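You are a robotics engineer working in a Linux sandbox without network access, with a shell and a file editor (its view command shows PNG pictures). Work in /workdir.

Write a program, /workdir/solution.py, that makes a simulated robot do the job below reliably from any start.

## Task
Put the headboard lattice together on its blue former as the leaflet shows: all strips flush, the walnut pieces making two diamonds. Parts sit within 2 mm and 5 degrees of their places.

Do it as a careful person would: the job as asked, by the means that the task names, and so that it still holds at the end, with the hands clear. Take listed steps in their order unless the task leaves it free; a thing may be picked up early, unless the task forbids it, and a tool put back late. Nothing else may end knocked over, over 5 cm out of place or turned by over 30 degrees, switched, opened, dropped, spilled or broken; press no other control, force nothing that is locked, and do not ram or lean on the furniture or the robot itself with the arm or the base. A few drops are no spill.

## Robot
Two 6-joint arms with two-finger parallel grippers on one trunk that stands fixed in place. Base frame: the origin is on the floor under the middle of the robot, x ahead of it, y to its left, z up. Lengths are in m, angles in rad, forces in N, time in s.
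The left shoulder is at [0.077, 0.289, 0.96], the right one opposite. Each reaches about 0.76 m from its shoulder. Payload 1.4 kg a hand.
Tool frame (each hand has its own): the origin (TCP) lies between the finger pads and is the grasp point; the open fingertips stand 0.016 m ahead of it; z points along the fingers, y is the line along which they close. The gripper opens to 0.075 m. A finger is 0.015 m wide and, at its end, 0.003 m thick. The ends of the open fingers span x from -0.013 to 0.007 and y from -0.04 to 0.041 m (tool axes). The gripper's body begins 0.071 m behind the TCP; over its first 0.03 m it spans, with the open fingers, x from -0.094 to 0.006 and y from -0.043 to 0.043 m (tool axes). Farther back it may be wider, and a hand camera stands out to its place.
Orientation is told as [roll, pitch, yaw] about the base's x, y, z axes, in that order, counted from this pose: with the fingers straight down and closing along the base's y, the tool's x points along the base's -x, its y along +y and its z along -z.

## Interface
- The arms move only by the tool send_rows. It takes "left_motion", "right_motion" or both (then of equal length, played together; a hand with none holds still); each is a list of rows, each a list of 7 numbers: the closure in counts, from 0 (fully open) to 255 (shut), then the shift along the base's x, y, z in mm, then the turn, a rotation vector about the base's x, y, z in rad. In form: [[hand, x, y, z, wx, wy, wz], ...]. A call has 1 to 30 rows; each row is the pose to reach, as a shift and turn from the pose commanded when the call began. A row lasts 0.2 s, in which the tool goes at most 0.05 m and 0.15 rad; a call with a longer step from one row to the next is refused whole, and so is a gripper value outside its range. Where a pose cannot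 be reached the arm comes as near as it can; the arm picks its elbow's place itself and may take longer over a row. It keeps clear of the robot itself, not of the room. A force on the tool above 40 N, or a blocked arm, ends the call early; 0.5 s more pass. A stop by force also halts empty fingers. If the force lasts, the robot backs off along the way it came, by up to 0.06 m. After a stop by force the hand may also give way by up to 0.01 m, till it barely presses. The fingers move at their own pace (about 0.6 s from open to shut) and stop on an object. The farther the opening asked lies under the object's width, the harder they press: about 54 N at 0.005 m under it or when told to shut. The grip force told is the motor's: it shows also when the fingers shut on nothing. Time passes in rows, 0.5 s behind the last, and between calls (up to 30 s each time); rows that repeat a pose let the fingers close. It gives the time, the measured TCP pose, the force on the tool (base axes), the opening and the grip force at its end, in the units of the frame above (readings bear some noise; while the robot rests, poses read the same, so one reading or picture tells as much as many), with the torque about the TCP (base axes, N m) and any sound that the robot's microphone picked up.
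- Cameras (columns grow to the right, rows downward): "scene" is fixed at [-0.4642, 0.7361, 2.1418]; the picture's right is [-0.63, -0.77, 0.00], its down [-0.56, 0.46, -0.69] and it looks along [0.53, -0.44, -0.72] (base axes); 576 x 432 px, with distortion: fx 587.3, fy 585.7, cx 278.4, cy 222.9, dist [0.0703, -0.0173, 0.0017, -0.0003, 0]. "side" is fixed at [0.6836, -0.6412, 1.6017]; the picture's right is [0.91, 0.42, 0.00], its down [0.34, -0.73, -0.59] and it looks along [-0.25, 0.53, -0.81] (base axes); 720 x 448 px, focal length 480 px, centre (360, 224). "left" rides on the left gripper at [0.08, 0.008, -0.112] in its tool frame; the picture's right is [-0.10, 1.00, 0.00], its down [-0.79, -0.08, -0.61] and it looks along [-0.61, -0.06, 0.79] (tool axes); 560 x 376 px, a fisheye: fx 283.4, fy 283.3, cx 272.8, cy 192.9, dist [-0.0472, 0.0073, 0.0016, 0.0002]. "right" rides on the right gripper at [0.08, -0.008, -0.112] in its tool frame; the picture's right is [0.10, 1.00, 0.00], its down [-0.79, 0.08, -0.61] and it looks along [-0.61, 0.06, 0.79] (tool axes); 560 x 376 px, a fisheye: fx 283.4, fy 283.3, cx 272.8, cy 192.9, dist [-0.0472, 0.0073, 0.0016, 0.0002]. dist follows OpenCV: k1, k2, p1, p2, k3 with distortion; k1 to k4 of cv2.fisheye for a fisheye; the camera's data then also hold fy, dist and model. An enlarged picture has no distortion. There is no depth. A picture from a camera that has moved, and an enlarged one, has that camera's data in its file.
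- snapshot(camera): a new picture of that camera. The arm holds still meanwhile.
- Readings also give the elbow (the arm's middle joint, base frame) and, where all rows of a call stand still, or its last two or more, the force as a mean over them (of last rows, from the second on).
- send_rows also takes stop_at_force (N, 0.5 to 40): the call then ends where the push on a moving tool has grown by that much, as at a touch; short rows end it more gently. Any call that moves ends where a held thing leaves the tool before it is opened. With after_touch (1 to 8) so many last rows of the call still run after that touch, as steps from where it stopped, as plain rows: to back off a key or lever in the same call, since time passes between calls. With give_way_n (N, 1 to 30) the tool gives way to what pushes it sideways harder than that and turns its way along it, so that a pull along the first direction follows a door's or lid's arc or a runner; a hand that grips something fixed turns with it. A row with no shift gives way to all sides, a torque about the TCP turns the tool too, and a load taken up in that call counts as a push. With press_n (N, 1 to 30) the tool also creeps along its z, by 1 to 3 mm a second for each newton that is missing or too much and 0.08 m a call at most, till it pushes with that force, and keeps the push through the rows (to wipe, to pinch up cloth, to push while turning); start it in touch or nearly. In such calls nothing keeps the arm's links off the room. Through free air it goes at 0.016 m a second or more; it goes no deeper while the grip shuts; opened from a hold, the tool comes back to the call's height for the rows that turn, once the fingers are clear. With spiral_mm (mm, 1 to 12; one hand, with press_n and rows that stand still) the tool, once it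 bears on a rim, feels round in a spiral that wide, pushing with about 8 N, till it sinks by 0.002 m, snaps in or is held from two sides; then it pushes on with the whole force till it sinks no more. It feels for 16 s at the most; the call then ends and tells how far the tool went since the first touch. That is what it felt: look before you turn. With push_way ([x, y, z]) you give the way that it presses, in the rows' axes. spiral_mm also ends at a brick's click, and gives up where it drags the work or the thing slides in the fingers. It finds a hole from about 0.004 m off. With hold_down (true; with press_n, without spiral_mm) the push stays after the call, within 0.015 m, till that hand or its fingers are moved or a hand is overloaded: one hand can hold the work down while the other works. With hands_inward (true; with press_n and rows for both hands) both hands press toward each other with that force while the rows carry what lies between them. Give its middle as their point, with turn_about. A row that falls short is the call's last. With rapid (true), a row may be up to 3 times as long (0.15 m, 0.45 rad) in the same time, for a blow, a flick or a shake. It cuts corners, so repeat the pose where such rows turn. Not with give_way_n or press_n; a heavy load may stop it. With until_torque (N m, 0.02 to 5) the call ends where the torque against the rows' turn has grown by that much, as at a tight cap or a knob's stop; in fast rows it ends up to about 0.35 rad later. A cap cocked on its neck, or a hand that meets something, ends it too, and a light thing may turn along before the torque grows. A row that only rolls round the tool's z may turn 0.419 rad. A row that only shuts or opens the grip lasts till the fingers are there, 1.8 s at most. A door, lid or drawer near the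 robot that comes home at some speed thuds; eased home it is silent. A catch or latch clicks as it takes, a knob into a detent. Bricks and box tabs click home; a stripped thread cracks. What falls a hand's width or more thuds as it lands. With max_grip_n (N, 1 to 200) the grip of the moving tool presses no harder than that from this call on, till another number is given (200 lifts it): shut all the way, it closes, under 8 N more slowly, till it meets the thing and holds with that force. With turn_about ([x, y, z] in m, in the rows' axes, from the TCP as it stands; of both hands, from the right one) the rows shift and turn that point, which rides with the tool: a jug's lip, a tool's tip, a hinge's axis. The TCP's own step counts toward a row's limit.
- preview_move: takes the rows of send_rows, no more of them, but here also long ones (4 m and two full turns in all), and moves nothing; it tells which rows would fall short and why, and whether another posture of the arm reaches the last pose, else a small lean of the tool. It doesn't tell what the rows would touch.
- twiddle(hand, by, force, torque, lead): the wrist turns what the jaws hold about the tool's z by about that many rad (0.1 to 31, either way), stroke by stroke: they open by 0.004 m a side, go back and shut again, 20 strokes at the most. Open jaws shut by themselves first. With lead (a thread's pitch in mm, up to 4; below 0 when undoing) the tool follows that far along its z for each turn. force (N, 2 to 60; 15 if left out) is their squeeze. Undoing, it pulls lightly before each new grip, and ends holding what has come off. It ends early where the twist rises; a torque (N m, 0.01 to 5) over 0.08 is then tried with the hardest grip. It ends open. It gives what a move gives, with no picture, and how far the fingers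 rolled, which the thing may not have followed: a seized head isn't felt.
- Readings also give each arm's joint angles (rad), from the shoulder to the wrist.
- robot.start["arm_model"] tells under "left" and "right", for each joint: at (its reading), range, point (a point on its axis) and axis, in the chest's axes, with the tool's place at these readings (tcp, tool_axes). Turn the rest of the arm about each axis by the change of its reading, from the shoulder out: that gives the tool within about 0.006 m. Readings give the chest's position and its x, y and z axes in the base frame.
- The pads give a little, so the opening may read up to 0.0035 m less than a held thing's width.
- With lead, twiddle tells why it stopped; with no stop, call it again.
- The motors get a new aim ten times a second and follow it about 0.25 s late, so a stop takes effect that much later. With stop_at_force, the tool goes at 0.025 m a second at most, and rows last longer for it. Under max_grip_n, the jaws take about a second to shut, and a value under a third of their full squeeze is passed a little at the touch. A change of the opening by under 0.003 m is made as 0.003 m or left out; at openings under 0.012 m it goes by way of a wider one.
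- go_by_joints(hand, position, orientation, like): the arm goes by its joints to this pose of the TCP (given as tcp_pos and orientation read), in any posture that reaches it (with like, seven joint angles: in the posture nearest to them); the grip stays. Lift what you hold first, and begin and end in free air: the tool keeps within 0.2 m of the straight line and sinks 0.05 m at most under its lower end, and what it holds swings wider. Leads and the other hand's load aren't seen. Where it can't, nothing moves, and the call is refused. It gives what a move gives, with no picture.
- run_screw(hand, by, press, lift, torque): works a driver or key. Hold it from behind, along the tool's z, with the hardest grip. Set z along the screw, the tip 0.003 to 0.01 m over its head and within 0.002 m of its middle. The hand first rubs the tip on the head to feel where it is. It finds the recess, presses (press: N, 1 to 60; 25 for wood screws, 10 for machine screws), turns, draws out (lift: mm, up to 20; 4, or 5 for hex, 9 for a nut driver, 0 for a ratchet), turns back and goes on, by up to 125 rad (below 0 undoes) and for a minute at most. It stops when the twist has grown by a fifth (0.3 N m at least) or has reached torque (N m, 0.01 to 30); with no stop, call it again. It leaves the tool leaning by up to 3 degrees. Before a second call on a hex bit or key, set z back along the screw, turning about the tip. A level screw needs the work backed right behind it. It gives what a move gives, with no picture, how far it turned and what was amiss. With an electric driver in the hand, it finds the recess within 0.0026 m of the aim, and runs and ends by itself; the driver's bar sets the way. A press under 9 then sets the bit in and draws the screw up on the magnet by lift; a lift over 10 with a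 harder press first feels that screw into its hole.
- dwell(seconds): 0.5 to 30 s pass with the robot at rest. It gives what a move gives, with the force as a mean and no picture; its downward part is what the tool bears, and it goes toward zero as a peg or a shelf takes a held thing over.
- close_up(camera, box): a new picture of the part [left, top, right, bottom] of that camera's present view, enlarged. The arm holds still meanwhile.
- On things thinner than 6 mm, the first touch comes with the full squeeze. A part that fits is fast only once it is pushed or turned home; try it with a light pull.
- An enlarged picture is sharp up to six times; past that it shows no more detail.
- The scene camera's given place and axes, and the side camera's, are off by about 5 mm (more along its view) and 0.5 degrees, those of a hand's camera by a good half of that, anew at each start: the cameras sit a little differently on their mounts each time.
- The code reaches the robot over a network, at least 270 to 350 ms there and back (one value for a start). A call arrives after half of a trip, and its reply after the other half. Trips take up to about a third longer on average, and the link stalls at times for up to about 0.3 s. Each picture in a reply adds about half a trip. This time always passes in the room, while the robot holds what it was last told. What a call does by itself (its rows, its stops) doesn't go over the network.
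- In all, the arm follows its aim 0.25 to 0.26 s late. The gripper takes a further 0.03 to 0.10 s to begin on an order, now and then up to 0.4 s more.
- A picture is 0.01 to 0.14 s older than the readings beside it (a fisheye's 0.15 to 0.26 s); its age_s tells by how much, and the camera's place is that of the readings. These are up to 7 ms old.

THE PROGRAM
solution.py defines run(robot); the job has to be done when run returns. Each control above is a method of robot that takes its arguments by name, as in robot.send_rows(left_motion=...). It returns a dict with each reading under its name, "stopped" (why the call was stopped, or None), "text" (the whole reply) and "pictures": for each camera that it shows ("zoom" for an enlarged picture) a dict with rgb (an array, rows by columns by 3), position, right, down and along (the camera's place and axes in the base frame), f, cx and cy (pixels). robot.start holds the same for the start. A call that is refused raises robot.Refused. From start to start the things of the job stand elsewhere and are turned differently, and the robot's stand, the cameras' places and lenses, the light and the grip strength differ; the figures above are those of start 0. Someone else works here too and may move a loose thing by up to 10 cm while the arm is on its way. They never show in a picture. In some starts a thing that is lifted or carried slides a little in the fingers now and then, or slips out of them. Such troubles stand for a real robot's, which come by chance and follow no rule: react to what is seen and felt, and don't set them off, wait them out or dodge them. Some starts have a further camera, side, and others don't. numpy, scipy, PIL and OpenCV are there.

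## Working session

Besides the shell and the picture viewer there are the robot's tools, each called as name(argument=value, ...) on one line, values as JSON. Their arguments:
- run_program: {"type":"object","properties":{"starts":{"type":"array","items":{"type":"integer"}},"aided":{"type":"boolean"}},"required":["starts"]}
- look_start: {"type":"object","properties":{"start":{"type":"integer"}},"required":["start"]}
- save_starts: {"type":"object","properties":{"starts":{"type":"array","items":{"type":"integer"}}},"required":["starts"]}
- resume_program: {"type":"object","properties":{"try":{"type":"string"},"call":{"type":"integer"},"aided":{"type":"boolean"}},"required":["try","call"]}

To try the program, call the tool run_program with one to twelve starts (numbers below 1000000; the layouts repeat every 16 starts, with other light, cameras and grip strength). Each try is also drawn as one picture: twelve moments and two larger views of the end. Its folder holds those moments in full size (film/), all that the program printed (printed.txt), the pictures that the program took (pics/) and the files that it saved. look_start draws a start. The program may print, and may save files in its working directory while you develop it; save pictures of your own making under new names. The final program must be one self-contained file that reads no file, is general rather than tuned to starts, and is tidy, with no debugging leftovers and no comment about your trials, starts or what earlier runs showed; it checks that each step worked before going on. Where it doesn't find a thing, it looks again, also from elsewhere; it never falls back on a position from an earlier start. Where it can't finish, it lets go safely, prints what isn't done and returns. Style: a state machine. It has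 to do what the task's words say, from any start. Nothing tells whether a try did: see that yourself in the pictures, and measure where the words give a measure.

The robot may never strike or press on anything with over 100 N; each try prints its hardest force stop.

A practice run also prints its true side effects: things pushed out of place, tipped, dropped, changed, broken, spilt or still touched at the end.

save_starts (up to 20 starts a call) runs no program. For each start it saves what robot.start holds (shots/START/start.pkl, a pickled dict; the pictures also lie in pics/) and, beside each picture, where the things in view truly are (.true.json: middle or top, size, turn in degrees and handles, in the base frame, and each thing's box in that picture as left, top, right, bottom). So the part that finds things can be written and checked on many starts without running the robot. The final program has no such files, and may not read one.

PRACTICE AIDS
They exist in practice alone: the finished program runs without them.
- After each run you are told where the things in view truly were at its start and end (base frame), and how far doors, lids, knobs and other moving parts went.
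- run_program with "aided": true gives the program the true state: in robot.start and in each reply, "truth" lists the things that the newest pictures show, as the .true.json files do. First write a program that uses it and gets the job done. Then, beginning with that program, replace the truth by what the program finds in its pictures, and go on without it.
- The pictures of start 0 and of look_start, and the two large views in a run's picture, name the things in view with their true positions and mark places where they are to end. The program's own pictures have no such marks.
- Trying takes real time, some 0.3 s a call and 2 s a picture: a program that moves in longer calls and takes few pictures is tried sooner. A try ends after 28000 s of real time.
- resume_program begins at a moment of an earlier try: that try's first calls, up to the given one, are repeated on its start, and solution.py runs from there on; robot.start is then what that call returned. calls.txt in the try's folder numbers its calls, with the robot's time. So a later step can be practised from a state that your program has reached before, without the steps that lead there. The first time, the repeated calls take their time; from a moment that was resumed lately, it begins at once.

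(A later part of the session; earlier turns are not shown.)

```bash
cd /workdir && ls && wc -l src/* && cat build.sh mk_final.sh && cp -r src src_v6 && cat src/i_job.py
```

```text
__pycache__
build.sh
dev
ed.py
lay.py
lay2.py
mk_final.sh
mont.py
pics
runs
shots
solution.py
src
src_v1
src_v2
src_v3
src_v4
src_v5
start0
t1.py
t10.py
t11.py
t12.py
t13.py
t14.py
t15.py
t16.py
t17.py
t18.py
t19.py
t2.py
t20.py
t21.py
t22.py
t23.py
t24.py
t25.py
t26.py
t27.py
t28.py
t29.py
t3.py
t30.py
t31.py
t32.py
t33.py
t34.py
t35.py
t36.py
t37.py
t38.py
t39.py
t4.py
t40.py
t41.py
t42.py
t43.py
t5.py
t6.py
t7.py
t8.py
t9.py
tones.pkl
v
   112 src/a_geom.py
   141 src/b_shapes.py
   314 src/c_vision.py
   246 src/d_arm.py
     9 src/doc.txt
    62 src/e_cal.py
   237 src/f_scene.py
   191 src/g_seat.py
   303 src/h_plan.py
   440 src/i_job.py
  2055 total
#!/bin/bash
cd /workdir; cat src/[a-z]_*.py > dev/core.py
#!/bin/bash
cd /workdir; ./build.sh; (cat src/doc.txt; grep -v '# DEV' dev/core.py) > solution.py; python -m py_compile solution.py && wc -l solution.py


# ---------------------------------------------------------------- the job

PLATE_HEIGHT = 0.763                      # a first guess; the pictures settle it
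FORMER_DOUBT = (0.03, 0.03, 0.03, 0.1, 0.1, 0.1)
FLUSH, PRESSED_FLUSH = 1.2, 1.8           # mm that a part may seem to stand proud, before and after pressing it
PATIENCE = 12                             # troubles in a row before giving up
# Points of the board to look at (from the former's middle), and the way to look across them, in degrees:
# all round the former first, then wherever a part may have got to.
VIEWS = ((-0.12, -0.31, 90), (0.06, -0.3, 90), (-0.17, 0, 0), (-0.05, 0.29, 90),
         (-0.05, 0.38, 90), (-0.05, 0.22, 90), (-0.2, -0.15, 0), (-0.05, -0.22, 90), (0, -0.4, 90), (0, 0, 0), (-0.2, 0.15, 0),
         (-0.15, -0.33, 0), (0.05, -0.33, 0), (0.1, 0.3, 45), (-0.15, 0.33, 135), (0, -0.5, 90), (0, 0.48, 90), (0.15, 0, 0))
CLEAR_RAY = np.array([0, -0.38, 1])       # through the middle of what a camera sees beyond the fingertips


class State(enum.Enum):
    CALIBRATE = "learn the arms' errors from the former"
    CHOOSE = "choose the next part and place"
    SURVEY = "find the loose parts"
    NUDGE = "nudge a part to where it can be taken"
    PICK = "pick a part up"
    ROUTE = "find a way on for the held part"
    HAND_OVER = "hand the part over, to turn it upright"
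    LAY_DOWN = "lay the part down, to take it anew"
    SEAT = "guide the part into its place"
    CHECK = "see whether the part sits flush"
    INSPECT = "look the lattice over"
    PRESS = "press a part down"
    DRAW_NEAR = "draw the former nearer"
    PUSH_BACK = "push the former back to its place"
    RECOVER = "get clear after a trouble"
    FINISH = "let go and clear the hands"
    END = "end"


class Job:
    """The state machine: each state is a method that returns the next state."""

    def __init__(self, robot):
        readings = dict(robot.start)
        self.robot = robot
        self.left, self.right = self.arms = [Arm(robot, readings, side) for side in ("left", "right")]
        self.scene = Scene(level((0.5, 0, PLATE_HEIGHT)))
        self.calibrated = self.reviewed = False
        self.arm, self.place = self.right, PLACES[0]           # what is being worked with and on
        self.part = self.grasp = self.load = self.where = None
        self.lost = None                                       # where a part was last, that has to be found again
        self.unchecked = []                                    # filled places that have yet to be seen flush
        self.doubtful = set()                                  # and those that never were
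        self.shunned = []                                      # poses of the hand from which a part was not got
        self.tries = collections.Counter()

    def run(self, state=State.CALIBRATE):
        while state is not State.END:
            try:
                state = getattr(self, state.name.lower())()
            except (Trouble, self.robot.Refused) as trouble:
                print(f"Could not {state.value}: {trouble}")
                progress = len(self.scene.filled)
                self.tries[progress] += 1
                state = (State.END if state is State.FINISH else
                         State.RECOVER if self.tries[progress] <= PATIENCE else State.FINISH)
        for place in [*self.scene.empty(), *self.doubtful.union(self.unchecked)]:
            print(f"Not done: {place.name}")

    # ---- helpers

    @property
    def clear_height(self):
        return self.scene.former[2, 3] + CARRYING_HEIGHT + 10 * MM

    def planner(self):
        return Planner(self.arms, self.scene, self.shunned)

    def park(self, arm):
        goal = hand_pose(arm.base * (1, 1, 0) + (0.2, arm.sign * 0.17, PLATE_HEIGHT + 0.19), arm.sign * 30 * DEG)
        if np.linalg.norm(gap(arm.pose, goal)[:3]) > 0.04:
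            arm.travel(goal, self.clear_height)

    def use(self, arm):
        self.park(other_arm(self.arms, arm))
        self.arm = arm
        return arm

    def look_at(self, point, across, distance, slant=5, detail=None):
        """A picture from above a point, looking along a heading or against it, with the narrowed fingers out of the way."""
        options = []
        for arm, back, turn, lean, nearer in itertools.product(self.arms, (0, 180), (0, -25, 25, -50, 50), (5, -10, 20, 35), (0, 0.06, 0.12)):
            target = point + unit(arm.base - point) * (1, 1, 0) * nearer
            pose = arm.sighting_pose(target, distance, (across + back + turn) * DEG, lean * DEG, ray=CLEAR_RAY)
            options.append((abs(turn) / 100 + abs(lean - slant) / 80 + 8 * nearer + 0.15 * (arm is not self.arm)
                            + max(0, -0.05 - arm.sign * pose[1, 3]) * 5 + max(0.3, arm.strain(pose)), arm, pose))
        options.sort(key=lambda option: option[0])
        arm, pose = next((option[1:] for option in options if posture_cost(*option[1:]) < HOPELESS), (None, None))
        if arm is None:
            raise Trouble("no hand gets there to look")
        self.use(arm).opening = 13 * MM
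        arm.travel(pose, self.clear_height)
        return arm.look(detail)

    def vet(self, picture):
        """Ticks off the parts that a picture shows flush; tells how high the first one's ends stand, and if it is there."""
        scene, places = self.scene, self.unchecked
        former = scene.see_former(picture)
        heights = [scene.see_place(picture, former, place, 0.9 if i else 2) for i, place in enumerate(places)]
        self.unchecked = [place for place, ends in zip(places, heights) if ends is None or
                          max(ends.mean(), 0.77 * ends.max()) > (PRESSED_FLUSH if self.tries[State.PRESS, place] else FLUSH)]
        return heights[0], scene.occupied(picture, former, places[0])

    def take(self, arm, kind, grasp, locate, lying=False):
        """Comes down on a part, whose pose locate() tells from a fresh look, and shuts the fingers on it.

        Beside a lying part the fingertips go on down until they bear on what it lies on.
        """
        pose = locate()
        for opening in (grasp.opening, (grasp.opening + grasp.width) / 2 + MM):
            arm.settle(grasp.before(pose, 0.02), 2 * MM, tries=2)
            if opening < arm.opening:
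                arm.grip(opening)
            pose = locate()
            goal = pose @ grasp.approach
            arm.glide(goal, 5 * MM)
            arm.settle(goal, 1.8 * MM, tries=1)
            if lying or gap(goal, arm.pose)[:3] @ pose[:3, :3] @ grasp.back < 4.5 * MM and apart(arm.pose, goal) < 8 * MM:
                break
        else:
            raise Trouble(f"the fingers do not get down beside the {kind.name}")
        if lying:
            arm.glide(shift(-Z * 7 * MM) @ goal, 3 * MM)
            goal[2, 3] = arm.pose[2, 3]
        else:
            arm.settle(goal, 1.8 * MM, tries=1)
        miss = inv(goal) @ arm.pose
        arm.grip(0)
        load = Load(arm, kind, grasp.hold @ shift(miss[:3, 3] * (1, 0, 1)) @ turn_about(Y * rotvec(miss[:3, :3])), grasp.width)
        load.check()
        return load

    def locate(self, part, hand=None, others=()):
        """Finds a part anew from where the arm stands, and makes sure that a pose of the hand at it still suits."""
        before, pose = part.pose, self.scene.see_part(self.arm, part.kind, part.pose, others)
        if pose is None:
            raise Trouble(f"the {part.kind.name} is not where it was")
        part.pose = pose
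        if hand is not None and (face_toward(before[2]) != face_toward(pose[2]) or self.arm.strain(pose @ hand) == np.inf):
            self.scene.note(Part(part.kind, pose))
            self.lost = None
            raise Trouble(f"the {part.kind.name} lies otherwise than it seemed")
        return pose

    # ---- states

    def calibrate(self):
        calibration = None
        for arm in (self.right, self.left):
            picture, fit = self.find_former(self.use(arm))
            calibration = calibration or Calibration(self.arms, level((*fit.pose[:2, 3], PLATE_HEIGHT), yaw_of(fit.pose)))
            calibration.add(arm, picture, fit)
            for turn, lean, roll, distance in ((45, 0, 0, 0.35), (50, 20, -20, 0.3), (0, 0, 15, 0.37), (0, 25, 0, 0.3),
                                               (-55, 0, 0, 0.35), (-30, 15, 20, 0.32)):
                target = calibration.former[:3, 3]
                poses = (arm.sighting_pose(target + unit(arm.base - target) * (1, 1, 0) * back, distance,
                                           arm.bearing(target) + arm.sign * turn * DEG,
                                           (lean + more) * DEG, arm.sign * roll * DEG)
                         for back, more in ((0, 0), (0.03, 5), (0.06, 10), (0.1, 10), (0.14, 15)))
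                pose = next((pose for pose in poses if arm.strain(pose) < 0.7), None)
                if pose is not None:
                    arm.travel(pose, self.clear_height)
                    picture = arm.look()
                    fit = Fit(picture, [(FORMER, np.eye(4))], calibration.former, FORMER_DOUBT, radius=30)
                    if fit.quality > 0.5 and fit.count > 60:
                        calibration.add(arm, picture, fit)
        self.scene, self.calibrated = Scene(calibration.former), True
        return State.CHOOSE

    def find_former(self, arm):
        for x, y, yaw in ((0.38, 0.1, -10), (0.34, 0.03, -35), (0.36, 0.25, 0), (0.3, 0.15, -15)):
            place = (x, arm.sign * y, PLATE_HEIGHT + 0.22)
            arm.travel(hand_pose(place, arm.sign * yaw * DEG, 12 * DEG), self.clear_height)
            picture = arm.look()
            guess = spot_former(picture, PLATE_HEIGHT)
            if guess is not None:
                arm.cast_of_light = arm.cast_of_light + colour_cast(picture, guess)
                picture = arm.look()
                fit = Fit(picture, [(FORMER, np.eye(4))], guess, FORMER_DOUBT, radius=45)
                if fit.quality > 0.5 and fit.count > 60:
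                    return picture, fit
        raise Trouble("the former is not to be seen")

    def choose(self):
        scene, empty = self.scene, self.scene.empty()
        if self.unchecked:
            return State.INSPECT
        if not empty:
            if (inv(scene.former) @ scene.home)[0, 3] > 0.02 and self.tries[State.PUSH_BACK] < 3:
                return State.PUSH_BACK
            if self.reviewed:
                return State.FINISH
            self.unchecked, self.doubtful, self.reviewed = list(scene.filled), set(), True
            return State.INSPECT
        places = [place for place in empty if place.step == empty[0].step]
        parts = scene.supply(places[0].kind)
        if not parts or self.lost is not None:
            return State.SURVEY
        planner = self.planner()
        cost, self.part, self.place, arm, self.grasp = planner.choice(
            [part for part in parts if scene.on_former(part.pose)] or parts, places)
        if scene.filled and self.tries[State.DRAW_NEAR] < 5 and (cost > 1.5 or places[0].kind is not LONG):
            self.where = planner.nearer((17 if cost < HOPELESS else 12) * MM)
            if self.where is not None:
                return State.DRAW_NEAR
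        nudges = self.tries[State.NUDGE, len(scene.filled)]
        if cost < HOPELESS:
            part = self.part
            room = planner.edge_room(part.kind, part.pose, self.grasp)
            failures = sum(np.linalg.norm(gap(hand, part.pose)[:3]) < part.kind.length * 0.6 for hand in self.shunned)
            self.where = room < 12 * MM and failures + (room < -3 * MM) > nudges and planner.nudging(part, planner.shoves)
        else:
            self.part = min(parts, key=lambda part: part.pose[0, 3])
            self.where = nudges < 4 and not scene.on_former(self.part.pose) and planner.nudging(self.part, planner.rakes)
        if self.where:
            return State.NUDGE
        if cost == HOPELESS:
            scene.loose = [part for part in scene.loose if part not in parts]
            raise Trouble(f"no {places[0].kind.name} can be brought to its place")
        self.use(arm)
        return State.PICK

    def survey(self):
        scene, needed, lost = self.scene, self.scene.empty()[0].kind, self.lost
        turn = 37 * self.tries[State.SURVEY]
        aside = rot(Z * turn * DEG) @ X * 0.03 * bool(turn)
        views = [(scene.home[:3, 3] + (x, y, -PLATE) + aside, across) for x, y, across in VIEWS]
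        if lost is not None:
            point = np.r_[lost[:2, 3], views[0][0][2]]
            views.sort(key=lambda view: np.linalg.norm(view[0] - point))
            views.insert(0, (point, yaw_of(lost) / DEG + 90))
        for point, across in views:
            picture, kinds = self.look_at(point, across, 0.36), {*scene.missing(), needed}
            if self.tries[State.PICK] and np.linalg.norm(point - scene.former[:3, 3]) < 0.26:
                scene.see_on_top(picture, kinds)
            scene.see_loose(picture, point, kinds)
            if not scene.missing():
                break
        self.lost = None
        self.tries[State.SURVEY] += 1
        if not scene.supply(needed):
            raise Trouble(f"no {needed.name} is to be seen")
        return State.CHOOSE

    def nudge(self):
        scene, part, (_, arm, hand, ways) = self.scene, self.part, self.where
        self.tries[State.NUDGE, len(scene.filled)] += 1
        scene.loose.remove(part)
        self.lost, self.use(arm).opening = part.pose, WIDE
        arm.travel(shift(Z * 0.04) @ levelled(part.pose) @ hand, self.clear_height)
        start = levelled(self.locate(part)) @ hand
        arm.grip(0)
        arm.settle(shift(Z * 0.02) @ start, 2 * MM)
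        push(arm, start, 2.5, *ways)
        arm.rise(0.035)
        self.lost = shift(ways[-1] * 0.7) @ part.pose
        return State.CHOOSE

    def pick(self):
        arm, part, grasp = self.arm, self.part, self.grasp
        self.tries[State.PICK] += 1
        self.scene.loose.remove(part)
        self.lost, arm.opening = part.pose, grasp.opening
        self.shunned.append(part.pose @ grasp.approach)
        arm.travel(grasp.before(part.pose, 0.035), self.clear_height)
        self.load = self.take(arm, part.kind, grasp, lambda: self.locate(part, grasp.approach), face_toward(part.pose[2]) % 2)
        arm.rise(0.04)
        self.load.check()
        self.shunned.pop()
        self.lost = None
        return State.ROUTE

    def route(self):
        load = self.load
        self.tries[load] += 1
        if self.tries[load] <= 3:
            self.scene.see_hold(load.arm.look(), load)
            cost, state, self.where = self.planner().routing(load, self.place)
            if cost < HOPELESS:
                return state
        self.where = self.planner().setting_aside(load)
        self.tries[len(self.scene.filled)] += 1
        return State.LAY_DOWN

    def hand_over(self):
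        load, (pose, grasp) = self.load, self.where
        giver, taker = load.arm, other_arm(self.arms, load.arm)
        giver.travel(pose @ load.hold, pose[2, 3] - 0.02)
        load.check()
        taker.opening = grasp.opening
        taker.travel(grasp.before(load.pose, 0.04), pose[2, 3])
        self.arm, part, others = taker, Part(load.kind, load.pose), [(hand_shape(load.width), giver.pose)]
        self.load = self.take(taker, load.kind, grasp, lambda: self.locate(part, others=others))
        giver.grip(load.width + 16 * MM)
        giver.glide(giver.pose @ shift(-Z * 0.04), 8 * MM)
        self.use(taker)
        self.load.check()
        return State.ROUTE

    def lay_down(self):
        scene, load, arm = self.scene, self.load, self.load.arm
        arm.travel(shift(Z * 0.02) @ scene.former @ self.where @ load.hold, self.clear_height)
        load.check()
        pose = scene.former @ self.where
        if scene.on_former(pose):
            pose = scene.see_former(arm.look(), [load.body]) @ self.where
        arm.settle(shift(Z * 10 * MM) @ pose @ load.hold, 2 * MM, 3 * MM, 2)
        arm.glide(shift(-Z * 3 * MM) @ pose @ load.hold, 2 * MM)
        scene.note(Part(load.kind, load.pose))
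        self.load = None
        arm.let_go(load.width, arm.pose)
        return State.CHOOSE

    def seat(self):
        scene, load, at = self.scene, self.load, self.scene.former @ self.where
        inward = inv(at)[:3, :3] @ (load.arm.base - at[:3, 3])
        signs = np.where((load.hold[0, 3] if load.kind is LONG else inward[0], inward[1]) > np.zeros(2), 1, -1)
        signs *= ((1, 1), (1, -1), (-1, 1), (-1, -1))[self.tries[self.place] % 4]
        self.tries[self.place] += 1
        seating = Seating(scene, load, self.where, signs)
        self.unchecked = list(scene.filled)
        {LONG: seating.long_strip, SHORT: seating.short_strip, DIAGONAL: seating.diagonal}[load.kind]()
        seating.push_home()
        scene.fill(self.place)
        self.load, self.unchecked, self.reviewed = None, [self.place] + self.unchecked * (self.tries[self.place] > 1), False
        return State.CHECK

    def check(self):
        self.arm.grip(WIDE)
        self.vet(self.arm.look(self.scene.corners(self.unchecked[0])))
        return State.CHOOSE

    def inspect(self):
        scene, place = self.scene, self.unchecked[0]
        at, sights = scene.former @ place.pose, []
        for turn in (90, 45, 135):
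            picture = self.look_at(at[:3, 3], yaw_of(at) / DEG + turn, 0.2 + place.kind.length / 4, 22, scene.corners(place))
            sights.append(self.vet(picture))
            if place not in self.unchecked:
                return State.CHOOSE
        there = sum(there for _, there in sights) > 1
        self.tries[State.PRESS, place] += 1
        presses = self.tries[State.PRESS, place]
        if there and presses % 3:
            slope = sum(ends[0] - ends[1] for ends, _ in sights if ends is not None) or (-1) ** presses
            self.where = apply(place.pose, (0.35 * place.kind.length * np.sign(slope), 0, HEIGHT / 2 * MM))
            return State.PRESS
        self.unchecked.remove(place)
        if there and (presses > 3 or place.kind is not scene.filled[-1].kind):
            self.doubtful.add(place)
            return State.CHOOSE
        scene.filled.remove(place)
        if there:
            scene.note(Part(place.kind, at))
        else:
            self.lost = at
        raise Trouble(f"{place.name} is not in its place")

    def press(self):
        scene = self.scene
        point = apply(scene.former, self.where)
        cost, arm, pose = cheapest((posture_cost(arm, pose) + abs(lean) / 100, arm, pose) for arm in self.arms for lean in range(-10, 35, 5)
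                                   for pose in [hand_pose(point, arm.bearing(point), lean * DEG)])
        if cost == HOPELESS:
            raise Trouble("it is out of reach")
        self.use(arm).opening = 0
        arm.travel(shift(Z * 0.04) @ pose, self.clear_height)
        pose[:3, 3] = apply(scene.see_former(arm.look()), self.where)
        arm.settle(shift(Z * 0.022) @ pose, 1.5 * MM)
        push(arm, pose, 8)
        arm.rise(0.025)
        return State.CHECK

    def draw_near(self):
        scene, goal = self.scene, self.where
        self.tries[State.DRAW_NEAR] += 1
        cost, *choice = self.planner().handle(goal)
        if cost == HOPELESS:
            raise Trouble("there is nothing to hold it by")
        place, arm, grasp = choice
        self.use(arm).opening = opening_for(grasp.width)
        arm.travel(grasp.before(scene.former @ place.pose, 0.035), self.clear_height)
        self.unchecked = [place]
        load = self.take(arm, place.kind, grasp, lambda: scene.see_former(arm.look()) @ place.pose)
        start = arm.pose
        drag(arm, goal @ inv(scene.former) @ start, scene.former[:3, 3] - start[:3, 3], 11.5)
        scene.slid(gap(scene.former, arm.pose @ inv(start) @ scene.former)[:3] * (1, 1, 0))
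        arm.let_go(load.width, arm.pose)
        return State.CHECK

    def push_back(self):
        scene = self.scene
        self.tries[State.PUSH_BACK] += 1
        distance = (inv(scene.former) @ scene.home)[0, 3]
        cost, arm, hand = self.planner().backing(distance + 0.02)
        if cost == HOPELESS:
            raise Trouble("no hand gets there")
        self.use(arm).opening = WIDE
        arm.travel(shift(Z * 0.05) @ scene.former @ hand, self.clear_height)
        arm.settle(scene.see_former(arm.look()) @ hand, 3 * MM, tries=2)
        start, way = arm.pose, scene.former[:3, 0]
        drag(arm, shift(way * (distance + 0.018)) @ start, np.zeros(3), 16)
        scene.slid(way * max(0, gap(start, arm.pose)[:3] @ way - 0.012))
        arm.glide(shift(-way * 0.015) @ arm.pose, 5 * MM)
        arm.rise(0.06)
        scene.see_former(arm.look())
        return State.CHOOSE

    def recover(self):
        if self.load and not self.load.held:
            self.lost, self.load = self.load.pose, None
        for arm in self.arms:
            if not (self.load and self.load.arm is arm):
                if arm.opening == 0:
                    arm.grip(opening_for(arm.reading("gripper_width")))
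                if arm.pose[2, 3] < self.clear_height - 0.02 or self.load and apart(arm.pose, self.load.arm.pose) < 0.25:
                    arm.glide(arm.pose @ shift(-Z * 0.04), 6 * MM)
        if self.load:
            arm = self.use(self.load.arm)
            arm.rise(self.clear_height - 0.02 - arm.pose[2, 3])
        return State.ROUTE if self.load else State.CHOOSE if self.calibrated else State.CALIBRATE

    def finish(self):
        if self.load and self.load.held:
            self.where = self.planner().setting_aside(self.load)
            self.lay_down()
        for arm in self.arms:
            self.park(arm)
        return State.END


def run(robot):
    Job(robot).run()
```

```bash
cd /workdir && cat src/d_arm.py src/g_seat.py
```

```text
# ---------------------------------------------------------------- arms

JOINTS = [0, 1, 3, 4, 5, 6]
TIP = shift((0.5 * MM, 0, 16 * MM))       # from the TCP to the point between the fingertips
WIDE = 75 * MM
CARRYING_HEIGHT = 65 * MM                 # of the fingertips over the former's plate
STRAIGHT_ELBOW, LEAST_BEND = 0.24, 0.15
STIFFNESS = np.array([80, 80, 80, 10, 10, 10])     # of the joints, N m / rad
# What is learnt about an arm: joint offsets, sag under load, base shift, camera tilt.
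DOUBT = np.r_[np.full(6, 0.06), np.full(4, 0.1), np.full(3, 0.015), np.full(3, 0.007)]


def opening_for(width):
    """The opening that just clears what was held; in a long strip's notches there is little room."""
    return width + (6.5 if width > 0.05 else 10) * MM


def other_arm(arms, arm):
    return arms[1 - arms.index(arm)]


class Arm:
    """One arm. All poses are true poses of the point between the fingertips."""

    def __init__(self, robot, readings, side):
        self.robot, self.readings, self.side = robot, readings, side
        self.sign = 1 if side == "left" else -1
        model, chest = readings["arm_model"][side], np.array(readings["chest position"])
        self.home, self.limits = np.array(model["at"])[JOINTS], np.array(model["range"])[JOINTS]
        self.pivots, self.axes = np.array(model["point"])[JOINTS] + chest, unit(np.array(model["axis"])[JOINTS])
        self.home_pose = frame(nearest_turn(np.array(model["tool_axes"]).T), model["tcp"] + chest) @ TIP
        self.base = self.pivots[0]
        self.wrist = self.pivots[5] + self.axes[5] * ((self.pivots[4] - self.pivots[5]) @ self.axes[5])
        self.take_readings()
        self.lens = Lens(readings["pictures"][side])
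        self.picture_size = np.array(readings["pictures"][side]["rgb"].shape[1::-1])
        self.told_mount = inv(self.told) @ self.told_camera(readings["pictures"][side])
        self.errors, self.mount_shift, self.cast_of_light = np.zeros(len(DOUBT)), np.zeros(3), np.zeros(2)
        self.opening = WIDE

    # ---- kinematics

    def take_readings(self):
        turn = Rotation.from_euler("xyz", self.reading("orientation")).as_matrix()
        self.told = frame(turn, self.reading("tcp_pos")) @ hand_pose((0, 0, 0)) @ TIP
        self.joints = np.array(self.reading("joint angles"))[JOINTS]

    def reading(self, name):
        return self.readings[f"{self.side}_{name}"]

    @staticmethod
    def told_camera(data):
        return frame(nearest_turn(np.array([data["right"], data["down"], data["along"]]).T), data["position"])

    def chain(self, joints):
        pose, pivots, axes = np.eye(4), [], []
        for pivot, axis, angle in zip(self.pivots, self.axes, joints - self.home):
            pivots.append(apply(pose, pivot))
            axes.append(pose[:3, :3] @ axis)
            pose = pose @ turn_about(axis * angle, pivot)
        return pose @ self.home_pose, np.array(pivots), np.array(axes)

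    def slack(self, joints, errors, links=None):
        """How far the joints truly stand from their readings."""
        told, pivots, axes = links or self.chain(joints)
        load = (np.cross(apply(told, (-0.04, 0, -0.11)) - pivots, -Z) * axes).sum(1)
        return errors[:6] + np.r_[0, errors[6:10] * load[1:5], 0]

    def model(self, joints, errors):
        """The pose as read and the true pose at these joint readings, and the Jacobian."""
        told, pivots, axes = links = self.chain(joints)
        true = self.chain(joints + self.slack(joints, errors, links))[0]
        return told, shift(errors[10:13]) @ true, np.c_[np.cross(axes, told[:3, 3] - pivots), axes].T

    def correction(self, joints, errors):
        told, true, _ = self.model(joints, errors)
        return true @ inv(told)

    def mount(self, errors):
        return frame(rot(errors[13:16]), self.mount_shift) @ self.told_mount

    @property
    def pose(self):
        return self.correction(self.joints, self.errors) @ self.told

    def true_angles(self, goal):
        """The joints' true angles at a pose, or None where the arm is too short."""
        (_, shoulder, _, elbow_end, _, _), (up, pitch, _, _, sway, spin) = self.pivots, self.axes
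        finger = self.home_pose[:3, 2]
        wrist = apply(goal @ inv(self.home_pose), self.wrist) - self.errors[10:13] - self.base
        swing = angle_about(up, self.wrist - self.base, wrist)
        turn, wrist = rot(-swing * up) @ goal[:3, :3], rot(-swing * up) @ wrist
        tilt = angle_about(pitch, finger, turn[:, 2])
        turn = rot(-tilt * pitch) @ turn
        side = angle_about(sway, finger, turn[:, 2])
        roll = angle_about(spin, self.home_pose[:3, 1], rot(-side * sway) @ turn[:, 1])
        span = wrist + self.base - shoulder - rot(tilt * pitch) @ (self.wrist - elbow_end)
        upper, lower = np.diff(self.pivots[1:4], axis=0)
        cosine = (span @ span - upper @ upper - lower @ lower) / (2 * np.sqrt((upper @ upper) * (lower @ lower)))
        if abs(cosine) > np.cos(LEAST_BEND):
            return None
        bend = np.arccos(cosine) - angle_about(pitch, upper, lower)
        lift = angle_about(pitch, upper + rot(bend * pitch) @ lower, span)
        angles = self.home + (swing, lift, bend, tilt - lift - bend, side, roll)
        middle = self.limits.mean(1)
        return (angles - middle + np.pi) % (2 * np.pi) - np.pi + middle

    def solve(self, goal):
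        """The joint readings at a pose, or None."""
        angles = self.true_angles(goal)
        if angles is None:
            return None
        joints = angles - self.slack(angles - self.errors[:6], self.errors)
        return joints if (np.abs(joints - self.limits.mean(1)) < np.diff(self.limits).ravel() / 2 - 0.04).all() else None

    def strain(self, goal):
        """0 for an easy posture, about 1 close to the arm's limits, infinite where too little room is left."""
        angles = self.true_angles(goal)
        if angles is None:
            return np.inf
        bend, joints = angles[2] - STRAIGHT_ELBOW, angles - self.errors[:6]
        room = min((joints - self.limits[:, 0]).min(), (self.limits[:, 1] - joints).min())
        if bend < 0.3 or room < 0.1:
            return np.inf
        return max(0, 1.5 - bend / 0.6) ** 2 + max(0, 1.35 - room / 0.27) ** 2

    def pushing(self, pose, wrench):
        """The command under which the hand, if it is at this pose, pushes with this force and torque."""
        joints = self.solve(pose)
        joints = self.joints if joints is None else joints
        told, _, jacobian = self.model(joints, self.errors)
        return pose @ inv(told) @ self.chain(joints + jacobian.T @ wrench / STIFFNESS)[0]

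    # ---- motion

    def follow(self, goals):
        """Plays one row for each pose, as steps from where the hand stands."""
        joints, origin, poses = self.joints, self.told @ inv(TIP), []
        for goal in goals + goals[-1:]:
            reached = self.solve(goal)
            joints = joints if reached is None else reached
            last = poses[-1] if poses else origin
            step = gap(last, inv(self.correction(joints, self.errors)) @ goal @ inv(TIP))
            count = int(max(np.linalg.norm(step[:3]) / 0.045, np.linalg.norm(step[3:]) / 0.14)) + 1
            poses += [moved(last, step * (i + 1) / count) for i in range(count)]
        self.send_path([origin] + poses)

    def play(self, path):
        """Plays a path of commands whose first pose stands for the present command."""
        turn = inv(self.correction(self.joints, self.errors))
        self.send_path([turn @ pose @ inv(TIP) for pose in path])

    def send_path(self, poses):
        for first in range(0, len(poses) - 1, 30):
            self.send([gap(poses[first], pose) for pose in poses[first + 1:first + 31]])

    def send(self, steps):
        closure = float(np.clip(255 * (1 - self.opening / WIDE), 0, 255))
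        rows = [[closure, *map(float, step[:3] / MM), *map(float, step[3:])] for step in steps]
        reply = self.robot.send_rows(**{f"{self.side}_motion": rows})
        self.readings.update(reply)
        self.take_readings()
        if reply["stopped"]:
            raise Trouble(f"the {self.side} arm was stopped: {reply['stopped']}")
        short = re.search(r"out of reach.*?row (\d+).*?short by ([\d.]+) m", reply["text"])
        if short and float(short[2]) + np.linalg.norm((steps[-1] - steps[int(short[1]) - 1])[:3]) > 0.01:
            raise Trouble(f"the {self.side} arm does not reach that far")

    def glide(self, goal, pace=15 * MM):
        """Goes straight to a pose, by about pace in a row."""
        self.follow(line(self.pose, goal, pace))

    def settle(self, goal, within=1.0 * MM, pace=6 * MM, tries=4):
        """Goes straight to a pose and makes up for what the soft joints leave."""
        for _ in range(tries):
            if apart(self.pose, goal) < within:
                break
            self.glide(goal, pace)

    def raised(self, pose, floor):
        """The pose lifted to a height; if need be, it is also drawn in and leant toward the arm's base."""
        if floor <= pose[2, 3]:
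            return pose
        pose, inward = shift(Z * (floor - pose[2, 3])) @ pose, unit((self.base - pose[:3, 3]) * (1, 1, 0))
        poses = (moved(pose, np.r_[inward * 0.01, np.cross(Z, inward) * 0.04] * k) for k in range(6))
        return next((eased for eased in poses if self.strain(eased) < np.inf), pose)

    def rise(self, height):
        self.glide(self.raised(self.pose, self.pose[2, 3] + height), 8 * MM)

    def travel(self, goal, floor):
        """Goes to a pose by way of the joints, crossing over no lower than floor."""
        start = self.pose
        first, last = self.raised(start, floor), self.raised(goal, floor)
        begin, end = self.solve(first), self.solve(last)
        if end is None:
            raise Trouble(f"a pose is out of the {self.side} arm's reach")
        begin, path = self.joints if begin is None else begin, []
        count = int(max(np.abs(end - begin).max() / 0.09, np.linalg.norm(gap(first, last)[:3]) / 0.03)) + 2
        for share in 0.5 - 0.5 * np.cos(np.linspace(0, np.pi, count + 1)[1:]):
            pose = self.model(begin + share * (end - begin), self.errors)[1]
            pose[2, 3] = max(pose[2, 3], first[2, 3] + share * (last[2, 3] - first[2, 3]))
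            path.append(pose)
        self.follow(line(start, first, 0.02) + path + line(last, goal, 0.02))

    def grip(self, opening):
        self.opening = opening
        self.send([np.zeros(6)] * 2)
        return self.reading("gripper_width")

    def let_go(self, width, rest):
        """Opens a little, takes off what push is left by going to a pose, and rises."""
        self.grip(opening_for(width))
        self.settle(rest, 2.5 * MM, 3 * MM, 1)
        self.rise(0.045)

    # ---- sight

    def look(self, points=None):
        """A picture; given points that fill little of the view, an enlarged one of them."""
        box = None
        if points is not None:
            pixels = self.lens.project(apply(inv(self.pose @ self.mount(self.errors)), points))
            low, high = np.clip([pixels.min(0) - 25, pixels.max(0) + 25], 0, self.picture_size)
            if 10 < (high - low).min() and (high - low).max() < 280:
                half = max((high - low).max(), 150) / 2
                middle = np.clip((low + high) / 2, half, self.picture_size - half)
                box = [int(edge) for edge in np.r_[middle - half, middle + half]]
        if box:
            data = self.robot.close_up(camera=self.side, box=box)["pictures"]["zoom"]
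        else:
            data = self.robot.snapshot(camera=self.side)["pictures"][self.side]
        self.told = self.told_camera(data) @ inv(self.told_mount)
        pose = self.pose
        hand = hand_shape(self.reading("gripper_width")), pose
        return Picture(data["rgb"], Lens(data), pose @ self.mount(self.errors), hand, self.cast_of_light)

    def sighting_pose(self, target, distance, yaw, lean, roll=0.0, ray=None):
        """The hand's pose from which the camera sees a point this far off, along a ray of its own or past the fingertips."""
        way = unit(-self.told_mount[:3, 3] if ray is None else self.told_mount[:3, :3] @ ray)
        return hand_pose(target, yaw, lean, roll) @ shift(-self.told_mount[:3, 3] - way * distance)

    def bearing(self, point):
        return np.arctan2(point[1] - self.base[1], point[0] - self.base[0])



# ---------------------------------------------------------------- seating by touch

class Seating:
    """Guides a held part into its place, along the walls that it meets.

    A stance tells, in the place's frame (mm, degrees, N), where the part's underside is meant to be and how
    hard it is to push: x along it, ya, za and yb, zb at its two bearing points a and b, and its roll.
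    signs mirrors the frame, which chooses the end that goes in first and the side that it comes from.
    """

    NAMES = ("x", "ya", "za", "yb", "zb", "roll", "fx", "fya", "fza", "fyb", "fzb")

    def __init__(self, scene, load, at, signs=(1, 1)):
        self.scene, self.load, self.arm, self.at = scene, load, load.arm, at
        self.place, self.mirror = scene.former @ at, np.diag([*signs, 1.0, 1.0])
        self.points = np.array([(side * load.kind.bearing, 0, -HEIGHT / 2 * MM) for side in (1, -1)])
        self.stance = np.zeros(len(self.NAMES))

    def hand_at(self, stance):
        x, ya, za, yb, zb = np.array(stance[:5]) * MM
        slope, foot = np.array([0, zb - za, ya - yb]) / (2 * self.load.kind.bearing), self.points.mean(0)
        pose = shift((x, (ya + yb) / 2, (za + zb) / 2)) @ turn_about(slope, foot) @ turn_about(X * stance[5] * DEG, foot)
        return self.place @ self.mirror @ pose @ self.mirror @ self.load.hold

    def stance_at(self, hand):
        pose = self.mirror @ inv(self.place) @ hand @ inv(self.load.hold) @ self.mirror
        a, b = (apply(pose, self.points) - self.points) / MM
        return np.r_[(a[0] + b[0]) / 2, a[1:], b[1:], np.arctan2(pose[2, 1], pose[2, 2]) / DEG]

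    @property
    def now(self):
        """Where the part has got to."""
        return types.SimpleNamespace(**dict(zip(self.NAMES, self.stance_at(self.arm.pose))))

    def command(self, stance):
        hand = self.hand_at(stance)
        forces = np.array([stance[6:9], (0, *stance[9:])]) @ (self.place @ self.mirror)[:3, :3].T
        levers = apply(hand @ inv(self.load.hold) @ self.mirror, self.points) - hand[:3, 3]
        return self.arm.pushing(hand, np.r_[forces.sum(0), np.cross(levers, forces).sum(0)])

    def play(self, *moves):
        """Plays moves of (rows, changes of the stance) in one go."""
        path = [self.command(self.stance)]
        for rows, changes in moves:
            begin, end = self.stance, self.stance.copy()
            end[[self.NAMES.index(name) for name in changes]] = list(changes.values())
            path += [self.command(stance) for stance in np.linspace(begin, end, rows + 1)[1:]]
            self.stance = end
        self.arm.play(path + path[-1:] * 2)

    def look(self):
        """Sees anew where the place is and how the part sits in the fingers."""
        self.load.check()
        picture = self.arm.look()
        former = self.scene.see_former(picture, [self.load.body])
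        self.scene.see_hold(picture, self.load, former)
        self.place = former @ self.at

    def hover(self, *stance):
        """Comes down to a stance in free air, ending on the way down so that the joints' friction is always the same."""
        above = shift(Z * 12 * MM)
        self.arm.travel(above @ self.hand_at(stance), self.scene.former[2, 3] + CARRYING_HEIGHT)
        self.look()
        self.arm.settle(above @ self.hand_at(stance), 4 * MM, 2 * MM, 2)
        self.arm.glide(self.hand_at(stance), 2 * MM)
        self.stance = np.r_[self.stance_at(self.arm.pose), np.zeros(5)]

    def until(self, done, searches, astray=lambda now: False):
        """Plays one list of moves after the other until the part has got where it should, or else backs out."""
        for moves in searches:
            self.play(*moves)
            if not self.load.held or astray(self.now):
                break
            if done(self.now):
                return
        self.play((8, dict(zip(self.NAMES, np.r_[self.stance_at(self.arm.pose), np.zeros(5)]))), (12, dict(za=40, zb=40)))
        raise Trouble(f"the {self.load.kind.name} does not go in")

    def lower_by(self, excess):
        """Corrects the hold by what touch tells: the part's ends are this much lower, along the line of sight."""
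        hand = self.arm.pose
        command, stance = self.hand_at(self.stance), self.stance_at(hand)
        sight = apply(self.mirror @ inv(self.place), [self.load.pose[:3, 3], apply(hand, self.arm.told_mount[:3, 3])])
        along, _, up = sight[1] - sight[0]
        stance[[0, 2, 4]] -= np.r_[np.mean(excess) * np.clip(along / up, -0.7, 0.7), excess]
        self.load.hold = self.load.hold @ inv(self.hand_at(stance)) @ hand
        self.stance[:6] = self.stance_at(command)

    def nudges(self):
        """Moves that work the part along under a light push, harder where it sticks, and back once it is past its place."""
        way, force = 1, 2.0
        for _ in range(9):
            now = self.now
            way = -way if way * now.x > 5 else way
            yield [(8, dict(x=now.x + 4 * way, za=now.za - 1.5, zb=now.zb - 1.5, fx=way * force)), (3, {}),
                   (5, dict(za=now.za - 4, zb=now.zb - 4, fx=0))]
            force = min(force + (abs(self.now.x - now.x) < 2.5), 5.5)

    def push_home(self):
        """Presses the part down, rocking it while it sticks, and lets go."""
        easy = dict(x=0, ya=0, yb=0, za=0, zb=0, roll=0, fx=0, fya=0, fyb=0, fza=-0.5, fzb=-0.5)
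        rocking = [(5, dict(fx=side, fya=side / 2, fyb=side / 2, roll=side, fza=-2.5, fzb=-2.5)) for side in (-1.5, 1.5)]
        self.until(lambda now: max(now.za, now.zb) < 4.5, (
            [(8, dict(easy, fza=-1.5, fzb=-1.5)), (4, easy)],
            [*rocking, (5, easy)],
            [*rocking, *rocking, (5, easy)]))
        self.arm.let_go(self.load.width, shift(Z * 1 * MM) @ self.hand_at(np.zeros(6)))

    def long_strip(self):
        """One end is swept into its slot and pushed to the slot's root, then the other is swept in."""
        self.hover(-7, -5, 16, -5, 28, -6)
        ease = 6, dict(ya=0, za=3, roll=-4, fya=0)
        self.until(lambda now: now.za < 5.5, (
            [(6, dict(x=-7, ya=-5, za=8, yb=-5, zb=20, roll=-6, fza=-1)), (14, dict(ya=2, za=5, fya=1.2)), ease],
            [(14, dict(ya=4, roll=-6, fya=2.5)), ease],
            [(20, dict(ya=-4, roll=3, fya=-2.5)), ease]))
        ease = 6, dict(yb=0, zb=3, roll=-1, fyb=0, fx=1.5)
        self.until(lambda now: now.zb < 5.5, (
            [(10, dict(x=0.5, za=2, zb=16, fza=-0.5, fx=2.5)), (8, dict(zb=9, fzb=-1.0)),
             (16, dict(yb=2, zb=6, fyb=1.8)), ease],
            [(16, dict(yb=4, roll=-4, fyb=3, fx=3.5)), ease],
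            [(22, dict(yb=-4, roll=3, fyb=-3, fx=3.5)), ease]))

    def short_strip(self):
        """It is swept sideways into the long strips' notches, then slid along until its own notches drop."""
        self.hover(-11, -4, 26, -4, 26, -5)
        ease = 6, dict(ya=0, yb=0, za=11, zb=10, roll=0, fya=0, fyb=0)
        self.until(lambda now: now.za + now.zb < 2 * 17, (
            [(6, dict(x=-11, ya=-4, yb=-4, za=19, zb=19, roll=-5, fza=-0.7, fzb=-0.7)),
             (16, dict(ya=2, yb=2, za=15, zb=15, fya=1, fyb=1)), (4, dict(roll=-1, za=12, zb=12)), ease],
            [(8, dict(ya=3, yb=0, roll=-3, fya=2, fyb=0)), (10, dict(ya=0, yb=3, fya=0, fyb=2)), ease],
            [(18, dict(ya=-3, yb=-3, roll=3, fya=-1.5, fyb=-1.5)), ease]))
        self.lower_by(np.clip(np.array([self.now.za, self.now.zb]) - HEIGHT / 2, -2, 5))
        sweep = [(4, dict(za=9, zb=9)), (18, dict(x=1, za=8, zb=7, fx=2.5)), (5, dict(x=0, za=4, zb=4, fx=0))]
        self.until(lambda now: now.za + now.zb < 2 * 6, itertools.chain([sweep], self.nudges()))

    def diagonal(self):
        """One point is dipped into the cell and pushed into its corner, then the other is swung over its own."""
        self.hover(-12, 0, 28, -2, 28, 0)
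        self.play((8, dict(x=-12, ya=0, yb=-2, za=17, zb=17, roll=0, fzb=-1.3)), (2, {}))
        self.lower_by(np.full(2, np.clip(self.now.zb - HEIGHT, -6, 7)))
        self.until(lambda now: now.za < 17, (
            [(8, dict(x=-11, za=13, zb=19, roll=-3, fzb=-0.5))], [(8, dict(x=-19, za=11))]))
        ease = 7, dict(x=0, yb=0, za=9, zb=10, roll=0, fx=0.3, fyb=0, fza=-0.5, fzb=-1.5)

        def corner(side, push):
            return [(14, dict(x=1, yb=-2 * side, za=13, zb=19, roll=-3 * side, fx=push, fza=0, fzb=-0.5))]

        def swing(side, push):
            return [(4, dict(za=12, zb=16, fx=0.6 * push, fzb=-1.5)), (16, dict(yb=push * side, fyb=(push - 1.5) * side / 2)), ease]

        self.until(lambda now: now.zb < 15, (corner(1, 2), swing(1, 2), [(6, dict(zb=7, fzb=-2))],
                                             corner(-1, 3), swing(-1, 3), corner(1, 4), swing(1, 4)),
                   astray=lambda now: now.x > 7 or now.za > 17.5)


def push(arm, goal, force, *ways):
    """Comes straight down to a pose, presses there, goes along some ways as far as it gets, and rises."""
    above, command = arm.pose, arm.pushing(goal, np.r_[-Z * force, 0, 0, 0])
    arm.play([above, *line(above, goal, 3 * MM), *line(goal, command, 3 * MM), command, command])
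    for way in ways:
        start = arm.pose
        for _ in range(7):
            if gap(start, arm.pose)[:3] @ way < 0.9 * way @ way:
                before, command = command, shift(way / 5) @ command
                arm.play([before, *line(before, command, 2 * MM), command])
    arm.play([command, *line(command, shift(Z * 0.015) @ arm.pose, 3 * MM)])


def drag(arm, goal, lever, most):
    """Slides the former over the board with the force that this takes, up to most; lever leads to its middle."""
    start, step = arm.pose, gap(arm.pose, goal)
    length, way = np.linalg.norm(step[:3]), unit(step[:3])
    wrench = np.r_[way, np.cross(lever * (1, 1, 0), way)]
    stance = np.zeros(2)

    def go(distance, force):
        rows = int(abs(distance - stance[0]) / (4 * MM) + abs(force - stance[1]) / 0.6) + 2
        path = [arm.pushing(moved(start, step * d / length), wrench * f) for d, f in np.linspace(stance, (distance, force), rows)]
        arm.play(path + path[-1:] * 2)
        stance[:] = distance, force
        return gap(start, arm.pose)[:3] @ way

    done, force = 0.0, 4.0
    while done < length - 6 * MM and force < most:
        before, done = done, go(min(done + 8 * MM, length), force)
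        force += 1 if done - before < 4 * MM else -1 if done - before > 15 * MM else 0
    go(done - 3 * MM, 0)
```

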